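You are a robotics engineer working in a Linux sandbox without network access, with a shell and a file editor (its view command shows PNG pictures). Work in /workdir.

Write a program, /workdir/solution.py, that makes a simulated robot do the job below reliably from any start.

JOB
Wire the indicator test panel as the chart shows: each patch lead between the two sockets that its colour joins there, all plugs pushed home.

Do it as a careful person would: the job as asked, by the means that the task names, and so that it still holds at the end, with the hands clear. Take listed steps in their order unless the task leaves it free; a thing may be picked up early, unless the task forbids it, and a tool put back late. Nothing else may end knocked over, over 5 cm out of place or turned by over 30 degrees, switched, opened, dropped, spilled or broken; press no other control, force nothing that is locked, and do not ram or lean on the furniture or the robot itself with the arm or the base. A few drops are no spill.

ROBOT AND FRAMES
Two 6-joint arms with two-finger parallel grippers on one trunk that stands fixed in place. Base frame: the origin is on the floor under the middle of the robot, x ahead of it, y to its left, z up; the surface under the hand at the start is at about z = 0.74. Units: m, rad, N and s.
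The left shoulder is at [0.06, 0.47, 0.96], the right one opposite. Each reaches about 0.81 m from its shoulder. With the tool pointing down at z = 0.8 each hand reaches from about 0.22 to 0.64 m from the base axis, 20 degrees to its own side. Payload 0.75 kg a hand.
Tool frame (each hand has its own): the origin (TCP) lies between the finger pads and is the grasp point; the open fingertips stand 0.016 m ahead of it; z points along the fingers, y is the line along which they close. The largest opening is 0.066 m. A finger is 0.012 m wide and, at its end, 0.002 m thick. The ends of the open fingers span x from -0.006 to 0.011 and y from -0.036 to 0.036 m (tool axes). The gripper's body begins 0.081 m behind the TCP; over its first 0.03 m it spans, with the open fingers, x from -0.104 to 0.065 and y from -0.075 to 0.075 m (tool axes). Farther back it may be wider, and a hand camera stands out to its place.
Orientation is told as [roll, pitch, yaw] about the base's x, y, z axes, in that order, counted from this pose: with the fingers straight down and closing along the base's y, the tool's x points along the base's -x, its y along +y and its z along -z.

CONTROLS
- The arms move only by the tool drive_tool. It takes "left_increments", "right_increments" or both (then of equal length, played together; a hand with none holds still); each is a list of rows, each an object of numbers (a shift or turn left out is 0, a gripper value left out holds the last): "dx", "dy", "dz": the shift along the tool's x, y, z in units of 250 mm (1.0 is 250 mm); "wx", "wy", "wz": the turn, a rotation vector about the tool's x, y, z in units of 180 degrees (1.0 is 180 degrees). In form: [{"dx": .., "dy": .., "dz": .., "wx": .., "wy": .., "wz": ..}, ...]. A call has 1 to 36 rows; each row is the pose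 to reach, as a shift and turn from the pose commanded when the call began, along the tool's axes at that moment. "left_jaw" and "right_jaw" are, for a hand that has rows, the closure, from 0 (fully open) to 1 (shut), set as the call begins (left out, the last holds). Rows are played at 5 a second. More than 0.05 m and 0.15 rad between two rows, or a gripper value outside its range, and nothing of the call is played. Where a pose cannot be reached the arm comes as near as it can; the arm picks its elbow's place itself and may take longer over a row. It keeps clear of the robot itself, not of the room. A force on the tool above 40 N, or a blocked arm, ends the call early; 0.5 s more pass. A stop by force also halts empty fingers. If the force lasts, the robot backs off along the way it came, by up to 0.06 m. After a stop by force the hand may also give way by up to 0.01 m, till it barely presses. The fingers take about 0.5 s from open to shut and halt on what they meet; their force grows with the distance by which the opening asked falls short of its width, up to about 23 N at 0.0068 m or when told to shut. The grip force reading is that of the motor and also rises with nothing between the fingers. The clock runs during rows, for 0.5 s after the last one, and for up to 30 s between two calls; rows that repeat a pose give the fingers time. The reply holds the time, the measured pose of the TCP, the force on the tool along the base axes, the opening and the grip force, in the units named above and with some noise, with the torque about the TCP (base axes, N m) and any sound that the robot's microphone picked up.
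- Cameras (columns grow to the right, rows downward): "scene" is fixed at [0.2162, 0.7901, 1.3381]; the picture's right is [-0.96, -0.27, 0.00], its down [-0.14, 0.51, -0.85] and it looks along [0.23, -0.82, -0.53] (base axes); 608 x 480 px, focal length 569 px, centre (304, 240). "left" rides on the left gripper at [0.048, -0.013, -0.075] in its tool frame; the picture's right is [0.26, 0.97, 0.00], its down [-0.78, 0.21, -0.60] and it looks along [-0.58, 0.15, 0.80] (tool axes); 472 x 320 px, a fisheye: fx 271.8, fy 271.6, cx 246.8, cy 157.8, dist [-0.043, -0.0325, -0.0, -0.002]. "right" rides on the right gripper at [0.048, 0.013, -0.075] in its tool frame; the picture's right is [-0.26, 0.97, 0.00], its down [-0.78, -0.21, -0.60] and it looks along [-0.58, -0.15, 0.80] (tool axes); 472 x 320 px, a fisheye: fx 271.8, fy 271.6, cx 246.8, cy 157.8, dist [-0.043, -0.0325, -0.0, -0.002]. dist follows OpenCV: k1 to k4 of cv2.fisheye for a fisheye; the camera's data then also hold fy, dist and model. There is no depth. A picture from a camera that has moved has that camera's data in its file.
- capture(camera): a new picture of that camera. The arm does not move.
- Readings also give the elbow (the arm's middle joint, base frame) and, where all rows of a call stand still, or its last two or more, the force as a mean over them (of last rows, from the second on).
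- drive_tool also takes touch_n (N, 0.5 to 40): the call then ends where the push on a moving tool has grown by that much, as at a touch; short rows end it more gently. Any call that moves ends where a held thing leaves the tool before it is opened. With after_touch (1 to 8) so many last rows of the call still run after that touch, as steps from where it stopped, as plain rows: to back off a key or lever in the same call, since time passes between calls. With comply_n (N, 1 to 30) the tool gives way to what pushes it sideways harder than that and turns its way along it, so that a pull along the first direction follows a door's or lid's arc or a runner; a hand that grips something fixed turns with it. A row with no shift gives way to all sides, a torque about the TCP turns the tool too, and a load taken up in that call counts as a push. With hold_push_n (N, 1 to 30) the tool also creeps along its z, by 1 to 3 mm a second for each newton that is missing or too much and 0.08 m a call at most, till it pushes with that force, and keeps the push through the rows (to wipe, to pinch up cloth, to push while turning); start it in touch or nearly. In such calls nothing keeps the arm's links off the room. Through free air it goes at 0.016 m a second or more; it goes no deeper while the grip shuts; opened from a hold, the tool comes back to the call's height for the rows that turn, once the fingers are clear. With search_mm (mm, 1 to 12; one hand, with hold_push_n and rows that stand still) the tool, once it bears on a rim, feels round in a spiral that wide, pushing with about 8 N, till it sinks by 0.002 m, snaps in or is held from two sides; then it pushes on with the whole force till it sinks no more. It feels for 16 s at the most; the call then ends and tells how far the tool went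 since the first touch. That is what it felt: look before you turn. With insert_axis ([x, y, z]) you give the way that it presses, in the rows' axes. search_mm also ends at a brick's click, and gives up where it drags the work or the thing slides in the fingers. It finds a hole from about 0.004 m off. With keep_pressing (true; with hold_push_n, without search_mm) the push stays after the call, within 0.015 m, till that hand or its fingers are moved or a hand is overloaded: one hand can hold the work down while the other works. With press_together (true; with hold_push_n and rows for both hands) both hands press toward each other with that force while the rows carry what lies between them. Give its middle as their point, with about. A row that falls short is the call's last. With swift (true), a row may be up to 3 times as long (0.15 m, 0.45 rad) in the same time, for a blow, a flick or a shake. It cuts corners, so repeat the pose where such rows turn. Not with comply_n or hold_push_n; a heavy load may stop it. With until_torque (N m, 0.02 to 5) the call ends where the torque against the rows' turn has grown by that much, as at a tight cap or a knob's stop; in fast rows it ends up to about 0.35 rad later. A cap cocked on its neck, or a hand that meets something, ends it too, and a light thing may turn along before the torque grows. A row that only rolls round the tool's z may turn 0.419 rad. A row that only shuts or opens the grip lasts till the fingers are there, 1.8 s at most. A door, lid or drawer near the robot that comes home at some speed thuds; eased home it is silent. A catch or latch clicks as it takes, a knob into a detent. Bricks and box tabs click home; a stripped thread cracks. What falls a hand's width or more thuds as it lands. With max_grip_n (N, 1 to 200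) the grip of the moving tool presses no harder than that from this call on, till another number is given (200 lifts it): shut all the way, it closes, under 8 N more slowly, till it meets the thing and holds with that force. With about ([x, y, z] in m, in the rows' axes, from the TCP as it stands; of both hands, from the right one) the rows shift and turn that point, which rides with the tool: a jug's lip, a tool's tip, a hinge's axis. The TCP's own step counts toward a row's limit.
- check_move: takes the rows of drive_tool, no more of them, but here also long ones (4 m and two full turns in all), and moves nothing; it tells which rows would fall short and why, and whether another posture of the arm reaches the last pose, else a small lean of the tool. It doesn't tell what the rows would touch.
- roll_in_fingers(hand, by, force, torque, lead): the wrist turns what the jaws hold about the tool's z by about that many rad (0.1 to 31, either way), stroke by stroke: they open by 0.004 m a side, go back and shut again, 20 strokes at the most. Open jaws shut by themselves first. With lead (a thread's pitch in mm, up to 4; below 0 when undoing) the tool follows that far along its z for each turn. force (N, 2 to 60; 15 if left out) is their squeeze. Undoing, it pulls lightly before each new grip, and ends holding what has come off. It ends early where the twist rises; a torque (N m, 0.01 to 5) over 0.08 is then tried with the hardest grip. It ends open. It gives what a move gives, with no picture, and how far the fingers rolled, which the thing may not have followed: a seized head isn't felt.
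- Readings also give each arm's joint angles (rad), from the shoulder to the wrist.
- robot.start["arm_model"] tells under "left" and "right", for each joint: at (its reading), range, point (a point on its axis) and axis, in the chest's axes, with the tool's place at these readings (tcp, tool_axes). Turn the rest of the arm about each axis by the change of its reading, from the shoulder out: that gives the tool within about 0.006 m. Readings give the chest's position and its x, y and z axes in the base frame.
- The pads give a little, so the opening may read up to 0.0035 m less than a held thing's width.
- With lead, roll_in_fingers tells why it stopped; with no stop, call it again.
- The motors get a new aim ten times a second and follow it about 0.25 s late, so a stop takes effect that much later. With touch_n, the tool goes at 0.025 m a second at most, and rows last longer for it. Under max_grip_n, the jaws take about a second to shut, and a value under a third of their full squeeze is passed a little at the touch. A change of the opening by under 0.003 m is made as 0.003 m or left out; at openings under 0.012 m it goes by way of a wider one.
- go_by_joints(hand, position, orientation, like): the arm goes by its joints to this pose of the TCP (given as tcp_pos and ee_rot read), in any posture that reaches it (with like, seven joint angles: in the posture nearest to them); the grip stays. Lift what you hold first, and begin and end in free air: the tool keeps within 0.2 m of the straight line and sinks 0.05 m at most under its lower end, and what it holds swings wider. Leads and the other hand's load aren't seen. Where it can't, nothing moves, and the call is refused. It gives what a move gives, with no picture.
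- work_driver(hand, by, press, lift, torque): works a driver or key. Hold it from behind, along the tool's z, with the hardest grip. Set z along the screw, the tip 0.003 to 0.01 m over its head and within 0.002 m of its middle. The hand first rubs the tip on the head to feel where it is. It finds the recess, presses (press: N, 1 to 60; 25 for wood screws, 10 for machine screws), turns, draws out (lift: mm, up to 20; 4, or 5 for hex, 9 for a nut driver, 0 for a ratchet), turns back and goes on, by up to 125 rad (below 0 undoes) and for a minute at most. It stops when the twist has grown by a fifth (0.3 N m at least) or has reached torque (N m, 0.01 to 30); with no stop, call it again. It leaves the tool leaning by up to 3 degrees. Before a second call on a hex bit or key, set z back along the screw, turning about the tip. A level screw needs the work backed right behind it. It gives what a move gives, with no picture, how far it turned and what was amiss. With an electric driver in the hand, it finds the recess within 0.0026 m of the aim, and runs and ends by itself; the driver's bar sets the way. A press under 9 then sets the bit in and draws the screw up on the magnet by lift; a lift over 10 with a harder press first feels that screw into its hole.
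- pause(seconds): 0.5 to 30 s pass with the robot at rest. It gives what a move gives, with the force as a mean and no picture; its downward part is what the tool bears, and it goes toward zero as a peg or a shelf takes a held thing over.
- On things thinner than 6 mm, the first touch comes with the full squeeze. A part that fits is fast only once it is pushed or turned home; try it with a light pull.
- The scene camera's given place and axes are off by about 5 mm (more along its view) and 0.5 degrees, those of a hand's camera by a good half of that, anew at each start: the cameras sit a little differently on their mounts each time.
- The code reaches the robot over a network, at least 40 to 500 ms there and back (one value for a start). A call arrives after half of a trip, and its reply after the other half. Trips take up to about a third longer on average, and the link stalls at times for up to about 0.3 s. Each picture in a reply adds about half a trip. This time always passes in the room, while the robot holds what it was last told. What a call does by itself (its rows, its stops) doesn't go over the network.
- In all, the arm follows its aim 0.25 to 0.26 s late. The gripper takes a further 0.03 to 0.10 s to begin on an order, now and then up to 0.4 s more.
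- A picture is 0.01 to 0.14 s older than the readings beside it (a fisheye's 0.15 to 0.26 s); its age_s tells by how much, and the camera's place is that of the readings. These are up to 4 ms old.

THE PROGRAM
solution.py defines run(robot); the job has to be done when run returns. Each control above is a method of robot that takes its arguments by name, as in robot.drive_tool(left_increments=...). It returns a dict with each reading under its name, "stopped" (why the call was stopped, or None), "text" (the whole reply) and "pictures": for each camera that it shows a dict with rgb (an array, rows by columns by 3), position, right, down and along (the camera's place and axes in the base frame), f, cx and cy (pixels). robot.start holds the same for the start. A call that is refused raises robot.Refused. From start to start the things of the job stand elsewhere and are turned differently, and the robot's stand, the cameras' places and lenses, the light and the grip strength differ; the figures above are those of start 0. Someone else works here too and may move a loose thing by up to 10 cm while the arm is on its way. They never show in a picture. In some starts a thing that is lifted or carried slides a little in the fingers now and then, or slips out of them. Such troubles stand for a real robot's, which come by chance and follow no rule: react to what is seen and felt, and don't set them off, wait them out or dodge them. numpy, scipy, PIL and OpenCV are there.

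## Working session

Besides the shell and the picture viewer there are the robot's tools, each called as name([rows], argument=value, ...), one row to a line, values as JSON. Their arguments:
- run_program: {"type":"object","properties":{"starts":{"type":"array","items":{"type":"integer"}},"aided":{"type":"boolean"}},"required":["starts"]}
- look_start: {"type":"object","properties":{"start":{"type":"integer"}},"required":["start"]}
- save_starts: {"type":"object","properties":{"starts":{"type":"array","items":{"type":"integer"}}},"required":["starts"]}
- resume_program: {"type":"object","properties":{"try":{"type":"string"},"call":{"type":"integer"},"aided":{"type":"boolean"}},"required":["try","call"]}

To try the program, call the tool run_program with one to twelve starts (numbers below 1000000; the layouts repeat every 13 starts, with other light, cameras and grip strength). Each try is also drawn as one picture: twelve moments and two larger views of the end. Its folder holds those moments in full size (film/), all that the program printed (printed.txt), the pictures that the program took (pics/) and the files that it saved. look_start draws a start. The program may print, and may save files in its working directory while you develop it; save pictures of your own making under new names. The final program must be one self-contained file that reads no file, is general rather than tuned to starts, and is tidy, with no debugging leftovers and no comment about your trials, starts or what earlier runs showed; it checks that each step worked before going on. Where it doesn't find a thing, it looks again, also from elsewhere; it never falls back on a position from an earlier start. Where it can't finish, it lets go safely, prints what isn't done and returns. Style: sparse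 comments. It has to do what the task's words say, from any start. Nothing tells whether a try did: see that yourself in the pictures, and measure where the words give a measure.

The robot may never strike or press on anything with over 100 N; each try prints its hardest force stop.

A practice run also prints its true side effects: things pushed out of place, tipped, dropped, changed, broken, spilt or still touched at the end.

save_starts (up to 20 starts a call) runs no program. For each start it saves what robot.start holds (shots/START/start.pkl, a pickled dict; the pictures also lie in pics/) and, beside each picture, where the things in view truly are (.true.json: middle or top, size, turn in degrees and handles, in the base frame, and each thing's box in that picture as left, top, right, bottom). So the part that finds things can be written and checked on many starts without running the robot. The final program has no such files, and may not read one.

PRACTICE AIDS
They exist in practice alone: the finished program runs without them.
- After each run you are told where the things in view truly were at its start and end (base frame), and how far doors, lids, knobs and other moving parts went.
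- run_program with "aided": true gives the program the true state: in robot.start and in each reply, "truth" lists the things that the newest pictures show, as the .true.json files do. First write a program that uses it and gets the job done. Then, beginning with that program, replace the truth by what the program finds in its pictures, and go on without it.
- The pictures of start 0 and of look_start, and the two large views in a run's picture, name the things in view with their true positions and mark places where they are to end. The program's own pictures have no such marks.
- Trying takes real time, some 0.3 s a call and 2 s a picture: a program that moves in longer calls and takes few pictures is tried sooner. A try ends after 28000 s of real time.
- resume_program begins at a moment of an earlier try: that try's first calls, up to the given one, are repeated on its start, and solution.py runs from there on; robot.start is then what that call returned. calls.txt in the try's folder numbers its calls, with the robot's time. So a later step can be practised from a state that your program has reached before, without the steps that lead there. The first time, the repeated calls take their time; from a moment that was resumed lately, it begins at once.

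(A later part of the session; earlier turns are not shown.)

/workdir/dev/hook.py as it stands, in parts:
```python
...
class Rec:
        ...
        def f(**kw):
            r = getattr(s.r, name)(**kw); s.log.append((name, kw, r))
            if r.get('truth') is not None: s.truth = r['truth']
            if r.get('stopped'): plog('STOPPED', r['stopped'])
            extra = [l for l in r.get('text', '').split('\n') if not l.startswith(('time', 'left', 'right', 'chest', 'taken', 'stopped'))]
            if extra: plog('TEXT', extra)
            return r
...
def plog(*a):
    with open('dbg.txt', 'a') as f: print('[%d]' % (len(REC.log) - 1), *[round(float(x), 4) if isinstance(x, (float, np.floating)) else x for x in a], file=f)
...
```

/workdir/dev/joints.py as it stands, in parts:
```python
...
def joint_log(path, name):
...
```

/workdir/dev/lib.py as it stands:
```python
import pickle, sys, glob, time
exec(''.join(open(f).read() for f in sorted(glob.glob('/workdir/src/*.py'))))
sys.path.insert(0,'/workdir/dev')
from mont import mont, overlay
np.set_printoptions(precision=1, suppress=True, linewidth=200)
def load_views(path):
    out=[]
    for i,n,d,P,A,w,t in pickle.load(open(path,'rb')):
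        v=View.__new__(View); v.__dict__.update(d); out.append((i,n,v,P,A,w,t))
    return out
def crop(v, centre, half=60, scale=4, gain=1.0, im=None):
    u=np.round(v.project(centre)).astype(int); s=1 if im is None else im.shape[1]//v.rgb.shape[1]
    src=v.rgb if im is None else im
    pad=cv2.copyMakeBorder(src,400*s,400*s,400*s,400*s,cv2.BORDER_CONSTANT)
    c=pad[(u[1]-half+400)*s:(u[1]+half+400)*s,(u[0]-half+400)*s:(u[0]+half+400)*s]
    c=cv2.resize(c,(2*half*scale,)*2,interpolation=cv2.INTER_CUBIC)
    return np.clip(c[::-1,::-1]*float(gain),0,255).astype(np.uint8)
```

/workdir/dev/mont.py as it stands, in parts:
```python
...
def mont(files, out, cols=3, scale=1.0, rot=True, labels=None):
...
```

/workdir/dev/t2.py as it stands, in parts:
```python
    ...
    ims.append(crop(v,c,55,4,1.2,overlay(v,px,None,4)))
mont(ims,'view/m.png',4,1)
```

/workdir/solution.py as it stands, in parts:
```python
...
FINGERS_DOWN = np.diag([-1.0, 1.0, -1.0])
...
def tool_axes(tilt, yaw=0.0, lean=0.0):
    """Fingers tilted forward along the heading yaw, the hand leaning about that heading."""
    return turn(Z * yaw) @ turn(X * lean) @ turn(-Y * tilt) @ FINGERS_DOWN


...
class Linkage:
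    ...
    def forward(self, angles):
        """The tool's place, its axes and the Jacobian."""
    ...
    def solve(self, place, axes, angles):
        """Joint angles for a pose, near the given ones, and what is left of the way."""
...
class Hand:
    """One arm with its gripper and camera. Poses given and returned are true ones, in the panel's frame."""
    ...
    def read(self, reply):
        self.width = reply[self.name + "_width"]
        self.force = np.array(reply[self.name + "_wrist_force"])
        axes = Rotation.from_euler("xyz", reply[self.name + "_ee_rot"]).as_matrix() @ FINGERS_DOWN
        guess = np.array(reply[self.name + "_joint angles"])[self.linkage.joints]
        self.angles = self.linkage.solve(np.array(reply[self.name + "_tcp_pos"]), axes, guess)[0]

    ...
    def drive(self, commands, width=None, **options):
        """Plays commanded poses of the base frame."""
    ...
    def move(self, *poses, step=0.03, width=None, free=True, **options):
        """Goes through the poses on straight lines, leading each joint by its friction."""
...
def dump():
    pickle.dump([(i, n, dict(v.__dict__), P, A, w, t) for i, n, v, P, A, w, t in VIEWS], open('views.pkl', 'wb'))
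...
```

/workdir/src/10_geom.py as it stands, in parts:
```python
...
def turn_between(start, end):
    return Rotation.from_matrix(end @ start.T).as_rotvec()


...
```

```bash
cd /workdir && cat > dev/e5.py <<'EOF'
D = np.radians
def run(robot):
    out = []
    for name, posts in (('left', ([0.47, 0.30, 0.86], [0.48, 0.10, 0.86])), ('right', ([0.45, -0.15, 0.86],))):
        h = Hand(robot, name)
        for p in posts:
            R = tool_axes(D(20)); p = np.array(p)
            r = robot.go_by_joints(hand=name, position=p.tolist(), orientation=Rotation.from_matrix(R @ FINGERS_DOWN).as_euler('xyz').tolist())
            plog(r['text']); h.read(r); h.command = (p, R); c0 = h.linkage.solve(p, R, h.angles)[0]
            seq = [30, 34, 38, 34, 30, 26, 22, 18, 14, 10, 6, 2, -2, -6, -10, -14, -18, -14, -10, -6, -2, 2, 6, 10, 14, 18, 22, 26, 30]
            for s in seq:
                c = c0 + s * 1e-3 * np.array([0.5, 1.3, 1, 0.7, 0.7, 0.7])
                r = h.drive([h.linkage.forward(c)[:2]]); row = [(r['time'], h.angles.copy(), r[name + '_joint angles'])]
                for t in (0.5, 0.5, 2.0):
                    r = robot.pause(seconds=t); h.read(r); row.append((r['time'], h.angles.copy(), r[name + '_joint angles']))
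                out.append((name, p, c, row))
        h.move((np.array([0.3, 0.36 * h.side, 1.0]), tool_axes(D(15))))
    pickle.dump(out, open('id.pkl', 'wb'))
EOF
cat src/*.py dev/e5.py dev/hook.py > solution.py
```

```text
(no output)
```

run_program(starts=[1])

```text
start 1: the program ran to its end; ended at 568 s after 353 calls; force stops 0; side effects: none; picture: runs/006_start1/film.png
truly, at the start (base frame, m): red patch lead middle [0.313, 0.061, 0.742]; red banana plug middle [0.438, 0.111, 0.746], turned 101.0 degrees; red banana plug middle [0.447, 0.06, 0.746], turned 101.0 degrees; yellow patch lead middle [0.296, -0.15, 0.743]; yellow banana plug middle [0.41, -0.08, 0.746], turned 109.0 degrees; yellow banana plug middle [0.429, -0.128, 0.746], turned 111.0 degrees; black patch lead middle [0.372, 0.348, 0.742]; black banana plug middle [0.5, 0.305, 0.746], turned 60.0 degrees; black banana plug middle [0.474, 0.26, 0.746], turned 60.0 degrees; green patch lead middle [0.362, -0.095, 0.742]; green banana plug middle [0.479, -0.028, 0.746], turned 109.0 degrees; green banana plug middle [0.496, -0.077, 0.746], turned 109.0 degrees
truly, at the end (base frame, m): red patch lead middle [0.313, 0.061, 0.742]; red banana plug middle [0.438, 0.111, 0.746], turned 101.0 degrees; red banana plug middle [0.447, 0.06, 0.746], turned 101.0 degrees; yellow patch lead middle [0.296, -0.15, 0.743]; yellow banana plug middle [0.41, -0.08, 0.746], turned 109.0 degrees; yellow banana plug middle [0.429, -0.128, 0.746], turned 111.0 degrees; black patch lead middle [0.372, 0.348, 0.742]; black banana plug middle [0.5, 0.305, 0.746], turned 60.0 degrees; black banana plug middle [0.474, 0.26, 0.746], turned 60.0 degrees; green patch lead middle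 [0.362, -0.095, 0.742]; green banana plug middle [0.479, -0.028, 0.746], turned 109.0 degrees; green banana plug middle [0.496, -0.077, 0.746], turned 109.0 degrees
```

```bash
cd /workdir && head -22 runs/006_start1/dbg.txt | cut -c1-200 | grep -v right_ ; cat > dev/t4.py <<'EOF'
import pickle, numpy as np, matplotlib
matplotlib.use('Agg'); import matplotlib.pyplot as plt
o=pickle.load(open('runs/006_start1/id.pkl','rb'))
fig,ax=plt.subplots(3,6,figsize=(20,11))
for k in range(3):
    s=o[29*k:29*k+29]; c=np.array([x[2] for x in s]); c0=c[0]-30e-3*np.array([0.5,1.3,1,.7,.7,.7])
    q=np.array([[r[1] for r in x[3]] for x in s])
    for j in range(6):
        for m,col in enumerate('rgbk'): ax[k,j].plot((c[:,j]-c0[j])*1e3,(q[:,m,j]-c0[j])*1e3,'.-',color=col,lw=.5,ms=3)
        ax[k,j].grid()
plt.tight_layout(); plt.savefig('view/m.png',dpi=80)
EOF
python3 dev/t4.py
```

```text
[1] time: 2.0
left_tcp_pos: [0.469, 0.2987, 0.8594]
left_ee_rot: [0.0, -0.342, 0.004]
left_wrist_force: [1.4, -1.4, 4.8]
left_ft_torque: [0.07, 0.22, 0.12]
left_width: 0.066
left_finger_force: 0.0
left_joint angles: [0.464, 0.295, 0.0, 1.929, -0.258, 0.628, 0.653]
left_elbow: [0.1889, 0.405, 1.23]
chest position: [0.0, 0.0001, 0.9599]
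chest axes: [[1.0, 0.0, 0.0], [0.0, 1.0, 0.0], [0.0, 0.0, 1.0]]
[118] time: 188.4
left_tcp_pos: [0.4768, 0.1037, 0.8519]
left_ee_rot: [0.014, -0.332, -0.008]Traceback (most recent call last):
  File "/workdir/dev/t4.py", line 1, in <module>
    import pickle, numpy as np, matplotlib
ModuleNotFoundError: No module named 'matplotlib'
```

```bash
cd /workdir && cat > dev/plot.py <<'EOF'
import numpy as np, cv2
def plot(series, size=(320,300), title='', grid=10):
    xs=np.concatenate([s[0] for s in series]); ys=np.concatenate([s[1] for s in series])
    x0,x1,y0,y1=xs.min(),xs.max(),ys.min(),ys.max(); W,H=size; im=np.full((H,W,3),255,np.uint8)
    fx=lambda x:10+(np.asarray(x)-x0)/(x1-x0+1e-9)*(W-20); fy=lambda y:H-10-(np.asarray(y)-y0)/(y1-y0+1e-9)*(H-20)
    gx,gy=(grid,grid) if np.isscalar(grid) else grid
    for g in np.arange(np.ceil(x0/gx)*gx,x1,gx): cv2.line(im,(int(fx(g)),0),(int(fx(g)),H),(120,120,120) if abs(g)<1e-9 else (220,220,220))
    for g in np.arange(np.ceil(y0/gy)*gy,y1,gy): cv2.line(im,(0,int(fy(g))),(W,int(fy(g))),(120,120,120) if abs(g)<1e-9 else (220,220,220))
    for x,y,c in series:
        p=np.round(np.c_[fx(x),fy(y)]*8).astype(np.int32); cv2.polylines(im,[p],False,c,1,cv2.LINE_AA,3)
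        for u in p: cv2.circle(im,tuple(int(a) for a in u),12,c,-1,cv2.LINE_AA,3)
    cv2.putText(im,title,(12,14),0,0.4,(0,0,0)); return im
EOF
cat > dev/t4.py <<'EOF'
exec(open('/workdir/dev/lib.py').read()); from plot import plot
o=pickle.load(open('runs/006_start1/id.pkl','rb')); ims=[]
for k in range(3):
    s=o[29*k:29*k+29]; c=np.array([x[2] for x in s]); c0=c[0]-30e-3*np.array([0.5,1.3,1,.7,.7,.7])
    q=np.array([[r[1] for r in x[3]] for x in s])
    for j in range(6):
        ims.append(plot([((c[:,j]-c0[j])*1e3,(q[:,m,j]-c0[j])*1e3,col) for m,col in enumerate([(255,0,0),(0,170,0),(0,0,255),(0,0,0)])],title='posture %d joint %d'%(k,j+1)))
mont(ims,'view/m.png',6,1)
print([r[0] for r in o[3][3]], [r[0] for r in o[4][3]])
EOF
python3 dev/t4.py
```

```text
[22.0, 23.3, 24.6, 27.4] [28.4, 29.6, 30.9, 33.7]
```

View /workdir/view/m.png

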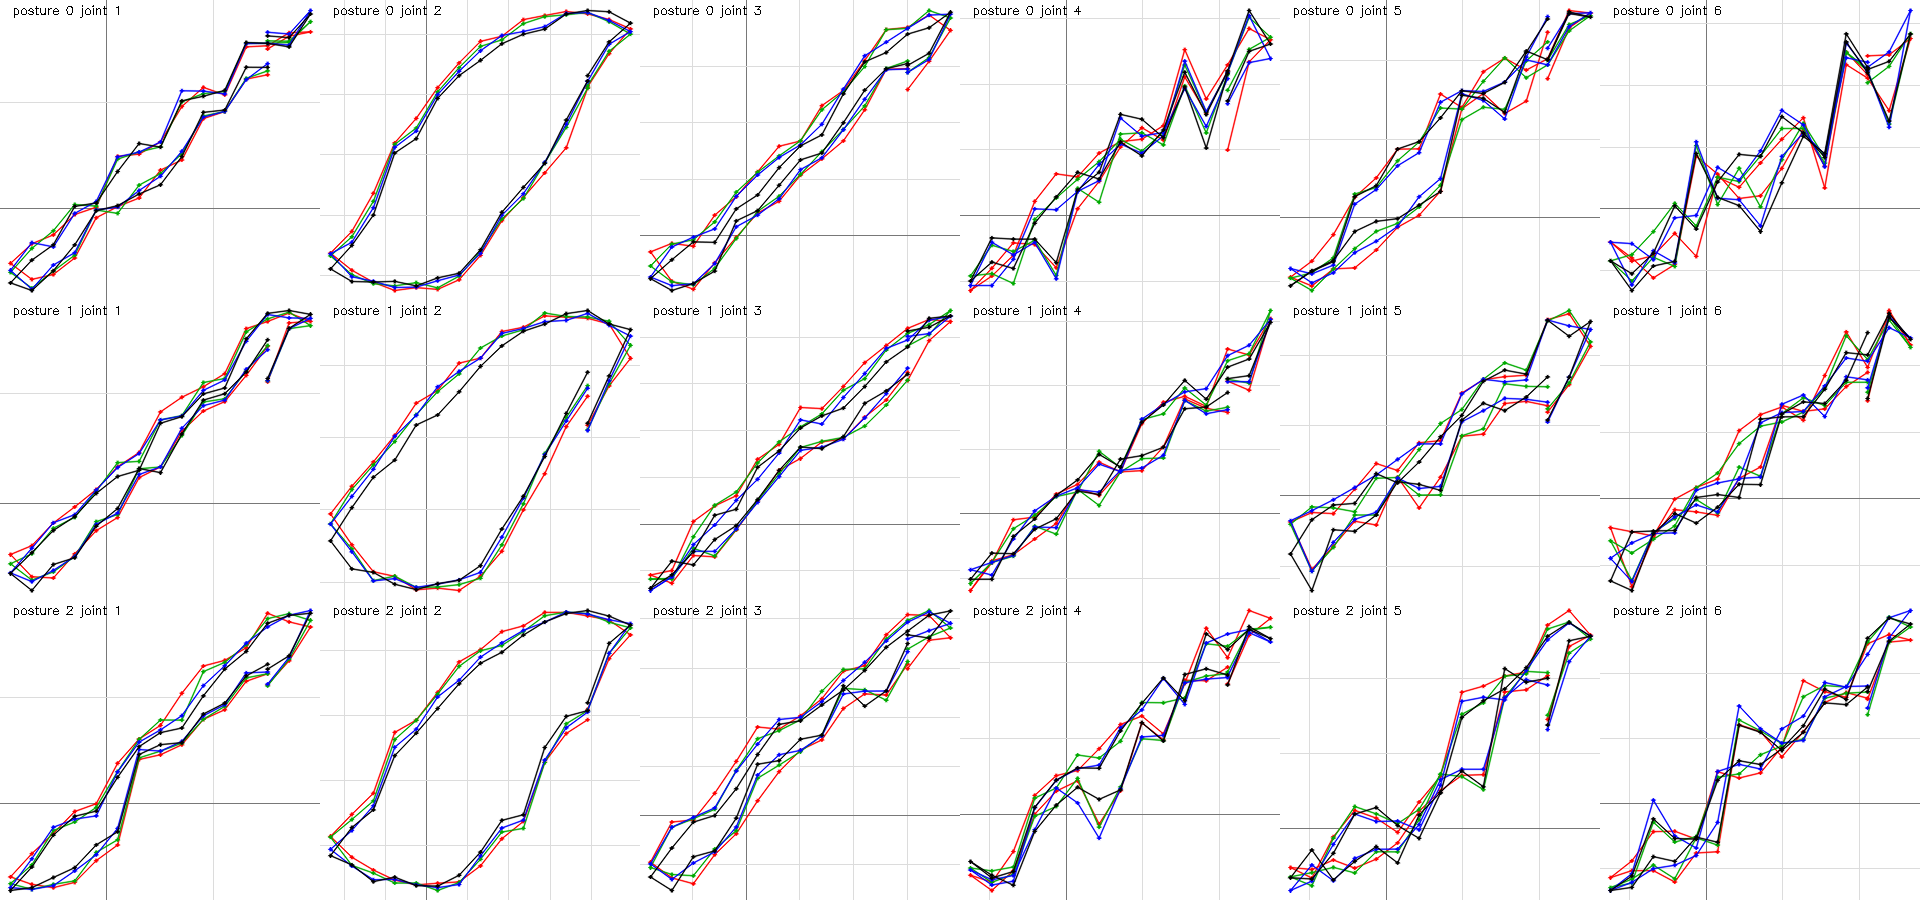

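```bash
cd /workdir && cat > dev/t5.py <<'EOF'
exec(open('/workdir/dev/lib.py').read())
o=pickle.load(open('runs/006_start1/id.pkl','rb')); log=pickle.load(open('runs/006_start1/log.pkl','rb'))
class R: start=log[0][2]
h=Hand(R,'left'); f=lambda a,s='%7.1f':np.array2string(np.asarray(a),formatter={'float':lambda x:s%x})
drv=[kw for n,kw,r in log if n=='drive_tool']
for k,(n,p,c,row) in enumerate(o[:29]):
    P,A,_=h.linkage.forward(c); q=np.mean([r[1] for r in row[2:]],0); P2,A2,_=h.linkage.forward(q)
    raw=np.mean([r[2] for r in row[2:]],0)[[0,1,3,4,5,6]]
    e=Rotation.from_matrix(A@FINGERS_DOWN).as_euler('xyz')
    print(f((raw-c)*1e3,'%6.1f'),f(P*1e3),f(e*1e3),f((P2-P)*1e3,'%5.1f'),f(turn_between(A,A2)*1e3,'%5.1f'))
print(drv[3])
EOF
python3 dev/t5.py
```

```text
[   1.1    3.8   -0.6   -2.2    0.2   -0.0] [  448.7   301.8   833.1] [   24.4  -264.1    15.1] [ -0.3  -0.1  -1.4] [  3.5   1.6  -2.2]
[  -0.9    3.6   -1.6    2.0    1.9   -0.8] [  445.8   302.1   829.7] [   28.0  -252.9    17.3] [ -0.0   0.4  -1.4] [  1.9   3.9   2.2]
[  -0.9    2.4    1.4   -0.8   -0.9    3.4] [  442.8   302.5   826.3] [   31.7  -241.7    19.4] [ -0.4   0.6  -1.1] [  1.2   1.7   2.9]
[  -0.9    9.6    3.9    5.0    1.9   -9.8] [  445.8   302.1   829.7] [   28.0  -252.9    17.3] [ -2.9   1.4  -5.0] [  4.6  15.4  -3.0]
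[   1.1   14.8    7.4   -0.2   -2.3    2.0] [  448.7   301.8   833.1] [   24.4  -264.1    15.1] [ -3.9   1.6  -7.9] [  8.1  18.2   1.1]
[   1.1   20.0    8.4   -3.4    0.5    8.8] [  451.6   301.5   836.6] [   20.9  -275.3    13.0] [ -5.5   2.0 -10.4] [ 13.3  25.0   4.7]
[   0.1   24.2    7.4    6.4    4.3   -8.4] [  454.5   301.2   840.1] [   17.4  -286.6    10.9] [ -6.6   2.5 -12.4] [ 12.8  32.7  -2.3]
[   2.1   27.4    7.9    1.2    3.1    0.4] [  457.4   300.9   843.6] [   14.1  -297.8     8.9] [ -6.4   2.5 -13.7] [ 17.5  33.5  -0.7]
[   2.1   30.6    4.9   -0.0    4.9    3.2] [  460.3   300.7   847.2] [   10.8  -309.2     6.8] [ -6.6   1.9 -15.0] [ 18.7  36.8   2.8]
[   1.1   34.3    6.4    6.8    6.7   -0.0] [  463.1   300.5   850.8] [    7.6  -320.5     4.9] [ -7.1   2.8 -16.6] [ 18.4  42.1   4.9]
[   1.1   36.0    7.4    3.6    3.5    1.8] [  465.9   300.3   854.5] [    4.5  -331.9     2.9] [ -7.4   2.3 -17.9] [ 19.5  42.9   2.4]
[   2.1   37.7    8.4    3.4    5.3    4.6] [  468.6   300.1   858.1] [    1.5  -343.3     1.0] [ -7.8   2.2 -18.7] [ 19.5  45.8   4.5]
[   2.1   35.9    8.4    4.2    4.1   -1.6] [  471.4   299.9   861.9] [   -1.5  -354.8    -1.0] [ -7.4   2.7 -18.5] [ 20.5  44.7   1.0]
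[   2.1   37.6    7.4    5.0    6.9    1.2] [  474.1   299.8   865.6] [   -4.3  -366.3    -2.8] [ -7.4   2.0 -19.4] [ 19.3  46.7   4.7]
[   2.1   33.8    8.4   -0.2    0.7   -1.0] [  476.7   299.7   869.4] [   -7.1  -377.8    -4.7] [ -6.5   2.6 -17.9] [ 20.1  39.6  -1.9]
[   2.1   34.0   11.4    0.6    2.5    1.8] [  479.4   299.6   873.2] [   -9.8  -389.3    -6.6] [ -7.5   2.2 -18.5] [ 19.8  42.6   0.0]
[   3.1   35.7   10.4    3.4    5.3    4.6] [  482.0   299.5   877.1] [  -12.4  -400.9    -8.4] [ -7.8   2.5 -19.8] [ 19.4  46.7   5.4]
[   1.1   29.0    5.4    3.6    2.5   -0.2] [  479.4   299.6   873.2] [   -9.8  -389.3    -6.6] [ -4.5   1.9 -14.2] [ 12.1  33.2   2.2]
[  -0.9   21.8    2.4    2.8   -0.3   -1.0] [  476.7   299.7   869.4] [   -7.1  -377.8    -4.7] [ -2.6   1.3 -10.5] [  9.5  22.7   1.3]
[  -1.9   15.6    1.4   -0.0   -0.1   -3.8] [  474.1   299.8   865.6] [   -4.3  -366.3    -2.8] [ -1.7   1.2  -7.5] [  9.3  16.2  -2.7]
[   0.1   10.4    4.4   -5.3   -0.9    9.4] [  471.4   299.9   861.9] [   -1.5  -354.8    -1.0] [ -2.0   1.4  -5.9] [  7.5  10.8   5.7]
[   0.1    7.2    2.9    3.4   -1.7    0.6] [  468.6   300.1   858.1] [    1.5  -343.3     1.0] [ -1.1   0.5  -3.6] [  0.9   7.3   2.4]
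[  -0.9    3.0    2.4    0.6   -3.5   -0.2] [  465.9   300.3   854.5] [    4.5  -331.9     2.9] [ -0.4   0.6  -1.6] [  0.5   2.9  -0.7]
[  -2.9    1.8    2.4    6.8   -4.3   -8.0] [  463.1   300.5   850.8] [    7.6  -320.5     4.9] [ -0.7   0.3  -1.3] [ -2.5   4.0  -2.7]
[  -2.9    1.6    1.4    4.0    3.9   -3.8] [  460.3   300.7   847.2] [   10.8  -309.2     6.8] [ -1.2   1.3  -1.4] [  3.0   8.2   2.1]
[  -0.9    0.4    2.4   -0.8    1.1    0.4] [  457.4   300.9   843.6] [   14.1  -297.8     8.9] [ -0.9   0.7  -0.8] [  2.8   3.9  -0.0]
[  -1.9    0.2    2.4    5.9   -1.7   -8.4] [  454.5   301.2   840.1] [   17.4  -286.6    10.9] [ -0.7   0.6  -0.9] [ -0.9   2.5  -2.2]
[   0.1    2.0    2.4   -6.4    2.5    6.8] [  451.6   301.5   836.6] [   20.9  -275.3    13.0] [ -1.3   1.7  -1.7] [  5.9   4.4   4.7]
[  -1.9    3.8    0.4    0.8    2.7    2.0] [  448.7   301.8   833.1] [   24.4  -264.1    15.1] [ -0.9   1.3  -1.6] [  3.4   6.6   4.8]
{'left_increments': [{'dx': -0.014759670902343505, 'dy': -0.0013320581605374047, 'dz': -0.010334658815077183, 'wx': 0.0013462328631413177, 'wy': -0.003572625858889165, 'wz': 0.0005670741426949444}]}
```

```bash
cd /workdir && cat > dev/t6.py <<'EOF'
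exec(open('/workdir/dev/lib.py').read())
o=pickle.load(open('runs/006_start1/id.pkl','rb')); log=pickle.load(open('runs/006_start1/log.pkl','rb'))
class R: start=log[0][2]
H={n:Hand(R,n) for n in ('left','right')}; f=lambda a,s='%7.1f':np.array2string(np.asarray(a),formatter={'float':lambda x:s%x})
def test(quant):
    out=[]
    for b in range(3):
        E=[]
        for n,p,c,row in o[29*b:29*b+29]:
            h=H[n]; P,A,_=h.linkage.forward(c); P,A=quant(P,A); cq=h.linkage.solve(P,A,c)[0]
            raw=np.mean([r[2] for r in row[2:]],0)[[0,1,3,4,5,6]]; E.append(raw-cq)
        E=np.array(E); out+= [E[6:17]-E[6:17].mean(0),E[21:]-E[21:].mean(0)]
    return np.concatenate(out).std(0)*1e3
print('none',f(test(lambda P,A:(P,A))))
rq=lambda x,s:np.round(x/s)*s if s else x
for ps in (0,0.0005,0.001,0.002):
  for rs in (0,np.radians(0.25),0.005,np.radians(0.5),0.01,np.radians(1)):
    print('euler',ps,round(rs,4),f(test(lambda P,A:(rq(P,ps),Rotation.from_euler('xyz',rq(Rotation.from_matrix(A@FINGERS_DOWN).as_euler('xyz'),rs)).as_matrix()@FINGERS_DOWN))),
      'mat',f(test(lambda P,A:(rq(P,ps),Rotation.from_matrix(rq(A,rs)).as_matrix()))),
      'quat',f(test(lambda P,A:(rq(P,ps),Rotation.from_quat(rq(Rotation.from_matrix(A).as_quat(),rs)).as_matrix()))))
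EOF
python3 dev/t6.py
```

```text
none [    1.0     4.6     1.8     2.5     2.5     3.3]
euler 0 0 [    1.0     4.6     1.8     2.5     2.5     3.3] mat [    1.0     4.6     1.8     2.5     2.5     3.3] quat [    1.0     4.6     1.8     2.5     2.5     3.3]
euler 0 0.0044 [    1.2     4.6     2.4     3.1     3.2     4.3] mat [    1.2     4.6     2.5     3.0     3.1     4.4] quat [    1.3     4.7     3.4     4.2     4.6     5.9]
euler 0 0.005 [    1.2     4.7     2.1     3.1     3.2     4.2] mat [    1.0     4.6     2.3     2.4     3.0     3.5] quat [    1.6     5.1     3.7     5.1     4.7     6.4]
euler 0 0.0087 [    1.6     4.6     2.9     5.3     3.9     6.5] mat [    1.3     5.0     2.5     4.6     3.9     5.7] quat [    2.3     5.5     5.3     8.4     7.9    10.1]
euler 0 0.01 [    1.8     4.3     4.1     6.2     5.2     7.0] mat [    1.4     5.1     3.0     5.4     4.5     6.0] quat [    2.7     5.1     5.8     8.8     8.6    11.9]
euler 0 0.0175 [    2.3     5.6     5.8     8.4     8.3    10.0] mat [    2.0     5.3     5.6     7.4     8.2     7.7] quat [    5.0     7.2    10.0    18.8    14.0    21.2]
euler 0.0005 0 [    1.0     4.6     1.7     2.5     2.5     3.4] mat [    1.0     4.6     1.7     2.5     2.5     3.4] quat [    1.0     4.6     1.7     2.5     2.5     3.4]
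euler 0.0005 0.0044 [    1.2     4.6     2.2     3.1     3.3     4.4] mat [    1.2     4.5     2.3     3.0     3.1     4.4] quat [    1.3     4.7     3.5     4.1     4.6     5.8]
euler 0.0005 0.005 [    1.1     4.7     1.9     3.0     3.3     4.1] mat [    1.0     4.5     2.1     2.4     3.0     3.5] quat [    1.6     5.1     3.5     5.2     4.7     6.5]
euler 0.0005 0.0087 [    1.5     4.6     2.8     5.2     3.9     6.4] mat [    1.3     5.0     2.5     4.6     4.0     5.6] quat [    2.4     5.5     5.3     8.4     7.9    10.2]
euler 0.0005 0.01 [    1.8     4.3     4.1     6.2     5.3     7.1] mat [    1.4     5.1     3.2     5.4     4.6     6.0] quat [    2.6     5.2     5.9     8.7     8.6    11.8]
euler 0.0005 0.0175 [    2.4     5.6     5.9     8.4     8.4    10.1] mat [    2.0     5.3     5.5     7.4     8.2     7.7] quat [    5.1     7.3    10.1    18.8    14.0    21.3]
euler 0.001 0 [    1.1     4.6     2.7     2.5     2.7     3.4] mat [    1.1     4.6     2.7     2.5     2.7     3.4] quat [    1.1     4.6     2.7     2.5     2.7     3.4]
euler 0.001 0.0044 [    1.2     4.6     3.1     3.1     3.6     4.3] mat [    1.3     4.5     3.4     3.0     3.6     4.5] quat [    1.5     4.6     4.0     4.2     4.8     6.1]
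euler 0.001 0.005 [    1.2     4.7     3.3     3.0     3.6     4.2] mat [    1.1     4.6     3.2     2.4     3.3     3.6] quat [    1.6     5.0     3.7     5.1     4.7     6.4]
euler 0.001 0.0087 [    1.6     4.5     3.5     5.3     4.0     6.7] mat [    1.4     4.9     2.9     4.6     4.0     5.7] quat [    2.4     5.4     5.2     8.3     7.7    10.0]
euler 0.001 0.01 [    1.8     4.2     4.4     6.2     5.3     7.0] mat [    1.6     5.0     3.0     5.4     4.4     6.1] quat [    2.7     4.9     6.1     8.8     8.6    11.9]
euler 0.001 0.0175 [    2.3     5.6     6.0     8.3     8.2     9.8] mat [    2.2     5.3     5.8     7.5     8.1     7.8] quat [    4.9     7.1    10.0    18.7    14.1    20.9]
euler 0.002 0 [    1.7     5.0     3.3     2.6     2.9     3.7] mat [    1.7     5.0     3.3     2.6     2.9     3.7] quat [    1.7     5.0     3.3     2.6     2.9     3.7]
euler 0.002 0.0044 [    1.8     5.0     3.8     3.3     3.5     4.7] mat [    1.8     5.0     3.9     3.1     3.5     4.6] quat [    1.9     5.2     4.8     4.3     5.0     6.1]
euler 0.002 0.005 [    2.0     5.1     3.2     3.2     3.3     4.7] mat [    1.8     4.9     3.5     2.4     3.3     3.9] quat [    1.9     5.5     4.9     5.0     5.2     6.4]
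euler 0.002 0.0087 [    2.0     5.0     4.3     5.2     4.6     6.4] mat [    1.8     5.4     3.8     4.6     3.9     5.7] quat [    2.8     5.7     5.8     8.4     7.9    10.2]
euler 0.002 0.01 [    2.0     4.7     5.2     6.2     5.6     7.0] mat [    1.8     5.4     4.1     5.5     4.9     6.1] quat [    3.0     5.3     6.2     8.8     8.8    12.0]
euler 0.002 0.0175 [    2.7     5.8     6.2     8.3     8.4     9.9] mat [    2.5     5.3     5.6     7.4     8.3     7.8] quat [    5.2     7.7    10.7    18.8    13.8    21.2]
```

```bash
cd /workdir && cat > dev/t7.py <<'EOF'
exec(open('/workdir/dev/joints.py').read().split("if __name__")[0])
f=lambda a,s='%7.2f':np.array2string(np.asarray(a),formatter={'float':lambda x:s%x})
for run,name in (('005_start1','left'),('003_start2','left'),('003_start2','right'),('003_start4','right'),('003_start9','left'),('003_start10','right')):
    try: log=pickle.load(open('runs/%s/log.pkl'%run,'rb'))
    except Exception as e: print(e); continue
    class R: start=log[0][2]
    h=Hand(R,name); E=[];T=[]
    for i,k,cs,q,r in joint_log('runs/%s/log.pkl'%run,name):
        if r is None: continue
        J=h.linkage.forward(q)[2]; T.append(J.T@np.r_[r[name+'_wrist_force'],r[name+'_ft_torque']]); E.append(cs[-1]-q)
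    E=np.array(E);T=np.array(T)
    print(run,name,len(E),'k',f([np.polyfit(E[:,j],T[:,j],1)[0] for j in range(6)],'%7.0f'),'corr',f([np.corrcoef(E[:,j],T[:,j])[0,1] for j in range(6)]),'sdT',f(T.std(0)))
    if run[:3]=='005':
        for e,t in list(zip(E,T))[16:28]+list(zip(E,T))[-12:]: print(f(e*1e3,'%7.1f'),f(t))
EOF
python3 dev/t7.py
```

```text
005_start1 left 65 k [   -114     -45    -354     -30    -127      -2] corr [  -0.89   -0.39   -0.88   -0.58   -0.50   -0.31] sdT [   0.96    2.16    4.31    0.50    2.58    0.06]
[    2.0   -25.3    12.2   -10.6    -8.8     5.5] [   0.52   -0.62   -3.48   -0.09   -2.26    0.04]
[   -1.9    -5.4     9.5    -2.3     1.5    -0.8] [  -0.12   -1.20   -2.18   -0.18   -1.38    0.04]
[   -4.1     6.2    -1.4    -1.4    -3.9    -4.1] [  -0.33    1.67    4.41    0.20    2.80   -0.07]
[   -1.0   -34.1     9.7    -8.1    -6.4     0.8] [   0.81    0.52   -3.37   -0.07   -2.76    0.00]
[   -0.6   -38.5    -3.5   -11.8     1.0     9.7] [   0.19    3.50    1.97    0.37    0.12    0.03]
[   -1.3   -41.1     7.7    -7.8    -8.7     2.9] [   0.18    3.25    1.68    0.27    0.01   -0.01]
[   -0.8   -42.1    13.9    -0.5   -10.3    -5.2] [   0.98    0.03   -4.13   -0.06   -3.23   -0.00]
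[   -3.2     7.2    -4.3    -5.4     1.5    -5.3] [  -0.22    1.00    4.19    0.21    2.87   -0.03]
[   -7.3     6.3    -7.2   -12.4    -3.8     0.9] [   0.86    1.51    5.42    0.63    3.70   -0.02]
[  -13.0     8.1   -15.9    -7.5    -0.4    -2.4] [   1.25    2.73    6.38    0.84    4.14    0.01]
[  -17.3     1.8    -7.4   -23.6   -13.7    -3.9] [   2.88    1.94    6.48    1.46    4.70    0.09]
[  -23.2    -1.5    -9.4   -22.8   -20.8    -8.3] [   2.16    3.62    8.07    1.44    5.56    0.17]
[   -4.7     7.9    -6.1   -13.2     0.0     2.8] [   0.54    0.71    3.55    0.13    1.88   -0.05]
[   -3.2     7.8    -5.4   -12.6    -0.5     4.0] [   0.44    0.87    3.73    0.13    1.97   -0.06]
[   -7.1     6.4   -10.6   -16.1    -3.5     0.1] [   0.63    0.60    5.48    0.28    3.19    0.00]
[  -10.8     2.8   -13.0   -13.5   -18.4    -6.0] [   0.70    1.83    8.08    0.39    4.55    0.02]
[  -11.4    -5.1   -15.2   -21.8   -27.6    -0.5] [   1.07    3.32   10.29    0.58    5.62    0.09]
[  -14.0   -36.9   -25.6   -29.2   -29.7     1.0] [   2.35    6.89   12.17    1.16    5.86    0.14]
[  -16.3    -7.6   -23.9   -28.8   -31.3    -0.2] [   1.80    4.94   11.96    1.05    6.62    0.19]
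[  -17.0   -40.2   -26.0   -30.7   -36.2     2.1] [   2.16    6.60    9.95    0.95    5.01    0.07]
[  -17.3   -10.1   -22.7   -28.2   -31.6     1.3] [   2.59    4.85   12.11    1.05    6.66    0.05]
[   -2.0   -11.2    -0.2   -14.4    -4.6     5.7] [  -0.15    1.36    2.17   -0.06    0.92   -0.05]
[   -2.3   -11.1     1.3   -13.8    -5.2     5.1] [  -0.08    1.78    2.83    0.07    1.22    0.00]
[    4.1   -34.6    10.0   -15.3     2.8    14.1] [  -0.09    0.24   -3.58   -0.16   -2.70   -0.04]
003_start2 left 14 k [     24       6    -363       4      -2       5] corr [   0.17    0.07   -0.84    0.26   -0.01    0.59] sdT [   0.35    0.91    2.96    0.12    1.66    0.05]
003_start2 right 14 k [     -9      -7    -360      -0     -47       2] corr [  -0.11   -0.09   -0.92   -0.02   -0.13    0.22] sdT [   0.32    1.11    3.08    0.15    1.64    0.05]
003_start4 right 14 k [    -50      -9    -337      -4      66       2] corr [  -0.42   -0.12   -0.87   -0.17    0.19    0.22] sdT [   0.45    1.11    3.03    0.17    1.61    0.05]
003_start9 left 14 k [    -47     -20    -159      -3     -81       1] corr [  -0.53   -0.31   -0.52   -0.15   -0.33    0.25] sdT [   0.45    1.07    2.78    0.12    1.54    0.03]
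003_start10 right 14 k [    -67      -6    -268       4      58       3] corr [  -0.75   -0.08   -0.79    0.16    0.20    0.38] sdT [   0.37    0.93    2.80    0.14    1.49    0.04]
```

```bash
cd /workdir && cat > dev/t8.py <<'EOF'
exec(open('/workdir/dev/lib.py').read())
o=pickle.load(open('runs/006_start1/id.pkl','rb')); log=pickle.load(open('runs/006_start1/log.pkl','rb'))
class R: start=log[0][2]
H={n:Hand(R,n) for n in ('left','right')}; f=lambda a,s='%7.2f':np.array2string(np.asarray(a),formatter={'float':lambda x:s%x})
byt={r['time']:r for n,kw,r in log if 'time' in r}
for n,p,c,row in o[29:58:2]:
    h=H[n]; r=byt[row[3][0]]; q=row[3][1]; J=h.linkage.forward(q)[2]; w=np.r_[r[n+'_wrist_force'],r[n+'_ft_torque']]
    print(f((c-q)*1e3,'%6.1f'),f(w),f(J.T@w))
print(f(J[:3].T))
EOF
python3 dev/t8.py
```

```text
[   3.5   -3.1  -11.4   -0.1   10.1    5.9] [   0.50    0.30    2.00   -0.01   -0.08   -0.04] [  -0.26   -1.15   -0.69   -0.24   -0.11   -0.03]
[   1.7   -5.7   -6.7   -3.3    1.7    2.6] [  -2.40    2.80    1.90   -0.18   -0.10   -0.06] [  -0.17   -0.67    0.47   -0.00    0.49   -0.01]
[  -2.4  -18.7   -8.0   -1.9   -4.0   -0.7] [  -2.80    2.20    0.10    0.12    0.11    0.05] [   0.09    0.62    1.29    0.19    0.84    0.01]
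[   0.4  -27.2   -7.6   -5.5   -2.5   -1.1] [  -2.30    1.60   -1.50   -0.07   -0.10   -0.09] [   0.28    1.07    1.22    0.15    0.42   -0.06]
[  -1.0  -34.6   -9.3   -4.5   -1.7   -2.6] [   2.40   -2.20   -2.70    0.03    0.10    0.06] [  -0.04    1.11   -0.15    0.08   -0.47    0.04]
[  -0.1  -38.6   -9.8   -5.1   -0.7    3.9] [   1.70   -2.80   -3.30    0.08    0.02   -0.01] [   0.54    1.45    0.06    0.15   -0.49   -0.03]
[  -1.9  -44.4   -5.3   -4.4   -4.6   -1.7] [   2.70   -2.50   -3.80    0.02    0.07    0.08] [  -0.03    1.70    0.09    0.12   -0.52    0.07]
[  -2.5  -47.6   -4.2   -3.6   -5.8   -2.3] [   2.50   -3.00   -3.20   -0.03    0.03    0.07] [   0.27    1.32   -0.19    0.18   -0.64    0.07]
[  -2.6  -49.2   -4.4   -2.5   -4.4   -0.4] [   5.60   -7.60   -3.70    0.15    0.18    0.14] [   1.03    1.29   -1.40    0.26   -1.45    0.08]
[   0.6  -34.4   -1.4   -0.9   -2.2   -1.8] [   1.60   -1.60   -2.10   -0.18   -0.08   -0.08] [   0.17    0.74   -0.19    0.08   -0.56   -0.01]
[   1.1  -21.6   -1.8   -0.7    1.3    2.2] [   0.90   -0.60   -0.50   -0.02   -0.11   -0.12] [   0.04    0.07   -0.25   -0.14   -0.29   -0.11]
[  -0.2  -12.5   -5.6    1.1    2.5    1.9] [   0.00    1.20    1.40   -0.14   -0.01   -0.03] [  -0.47   -0.78   -0.28   -0.11    0.03    0.02]
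[   0.6   -9.2   -2.3    0.7   -1.0   -3.0] [  -3.70    3.00    2.70   -0.10   -0.09   -0.04] [   0.16   -1.04    0.51    0.06    0.68   -0.00]
[   0.9   -8.9   -4.0   -1.0    3.2    1.0] [  -1.70    2.10    2.30   -0.11    0.02   -0.01] [  -0.22   -0.96    0.10    0.00    0.40    0.02]
[  -0.0  -10.1   -2.2    2.0    4.0   -4.0] [  -2.60    4.00    0.90   -0.17   -0.18   -0.09] [  -0.56   -0.08    1.02   -0.12    0.67   -0.03]
[[  -0.36   -0.40   -0.00]
 [  -0.09    0.10   -0.54]
 [  -0.22    0.24   -0.30]
 [  -0.13   -0.09   -0.04]
 [  -0.11    0.17   -0.02]
 [  -0.00    0.00   -0.00]]
```

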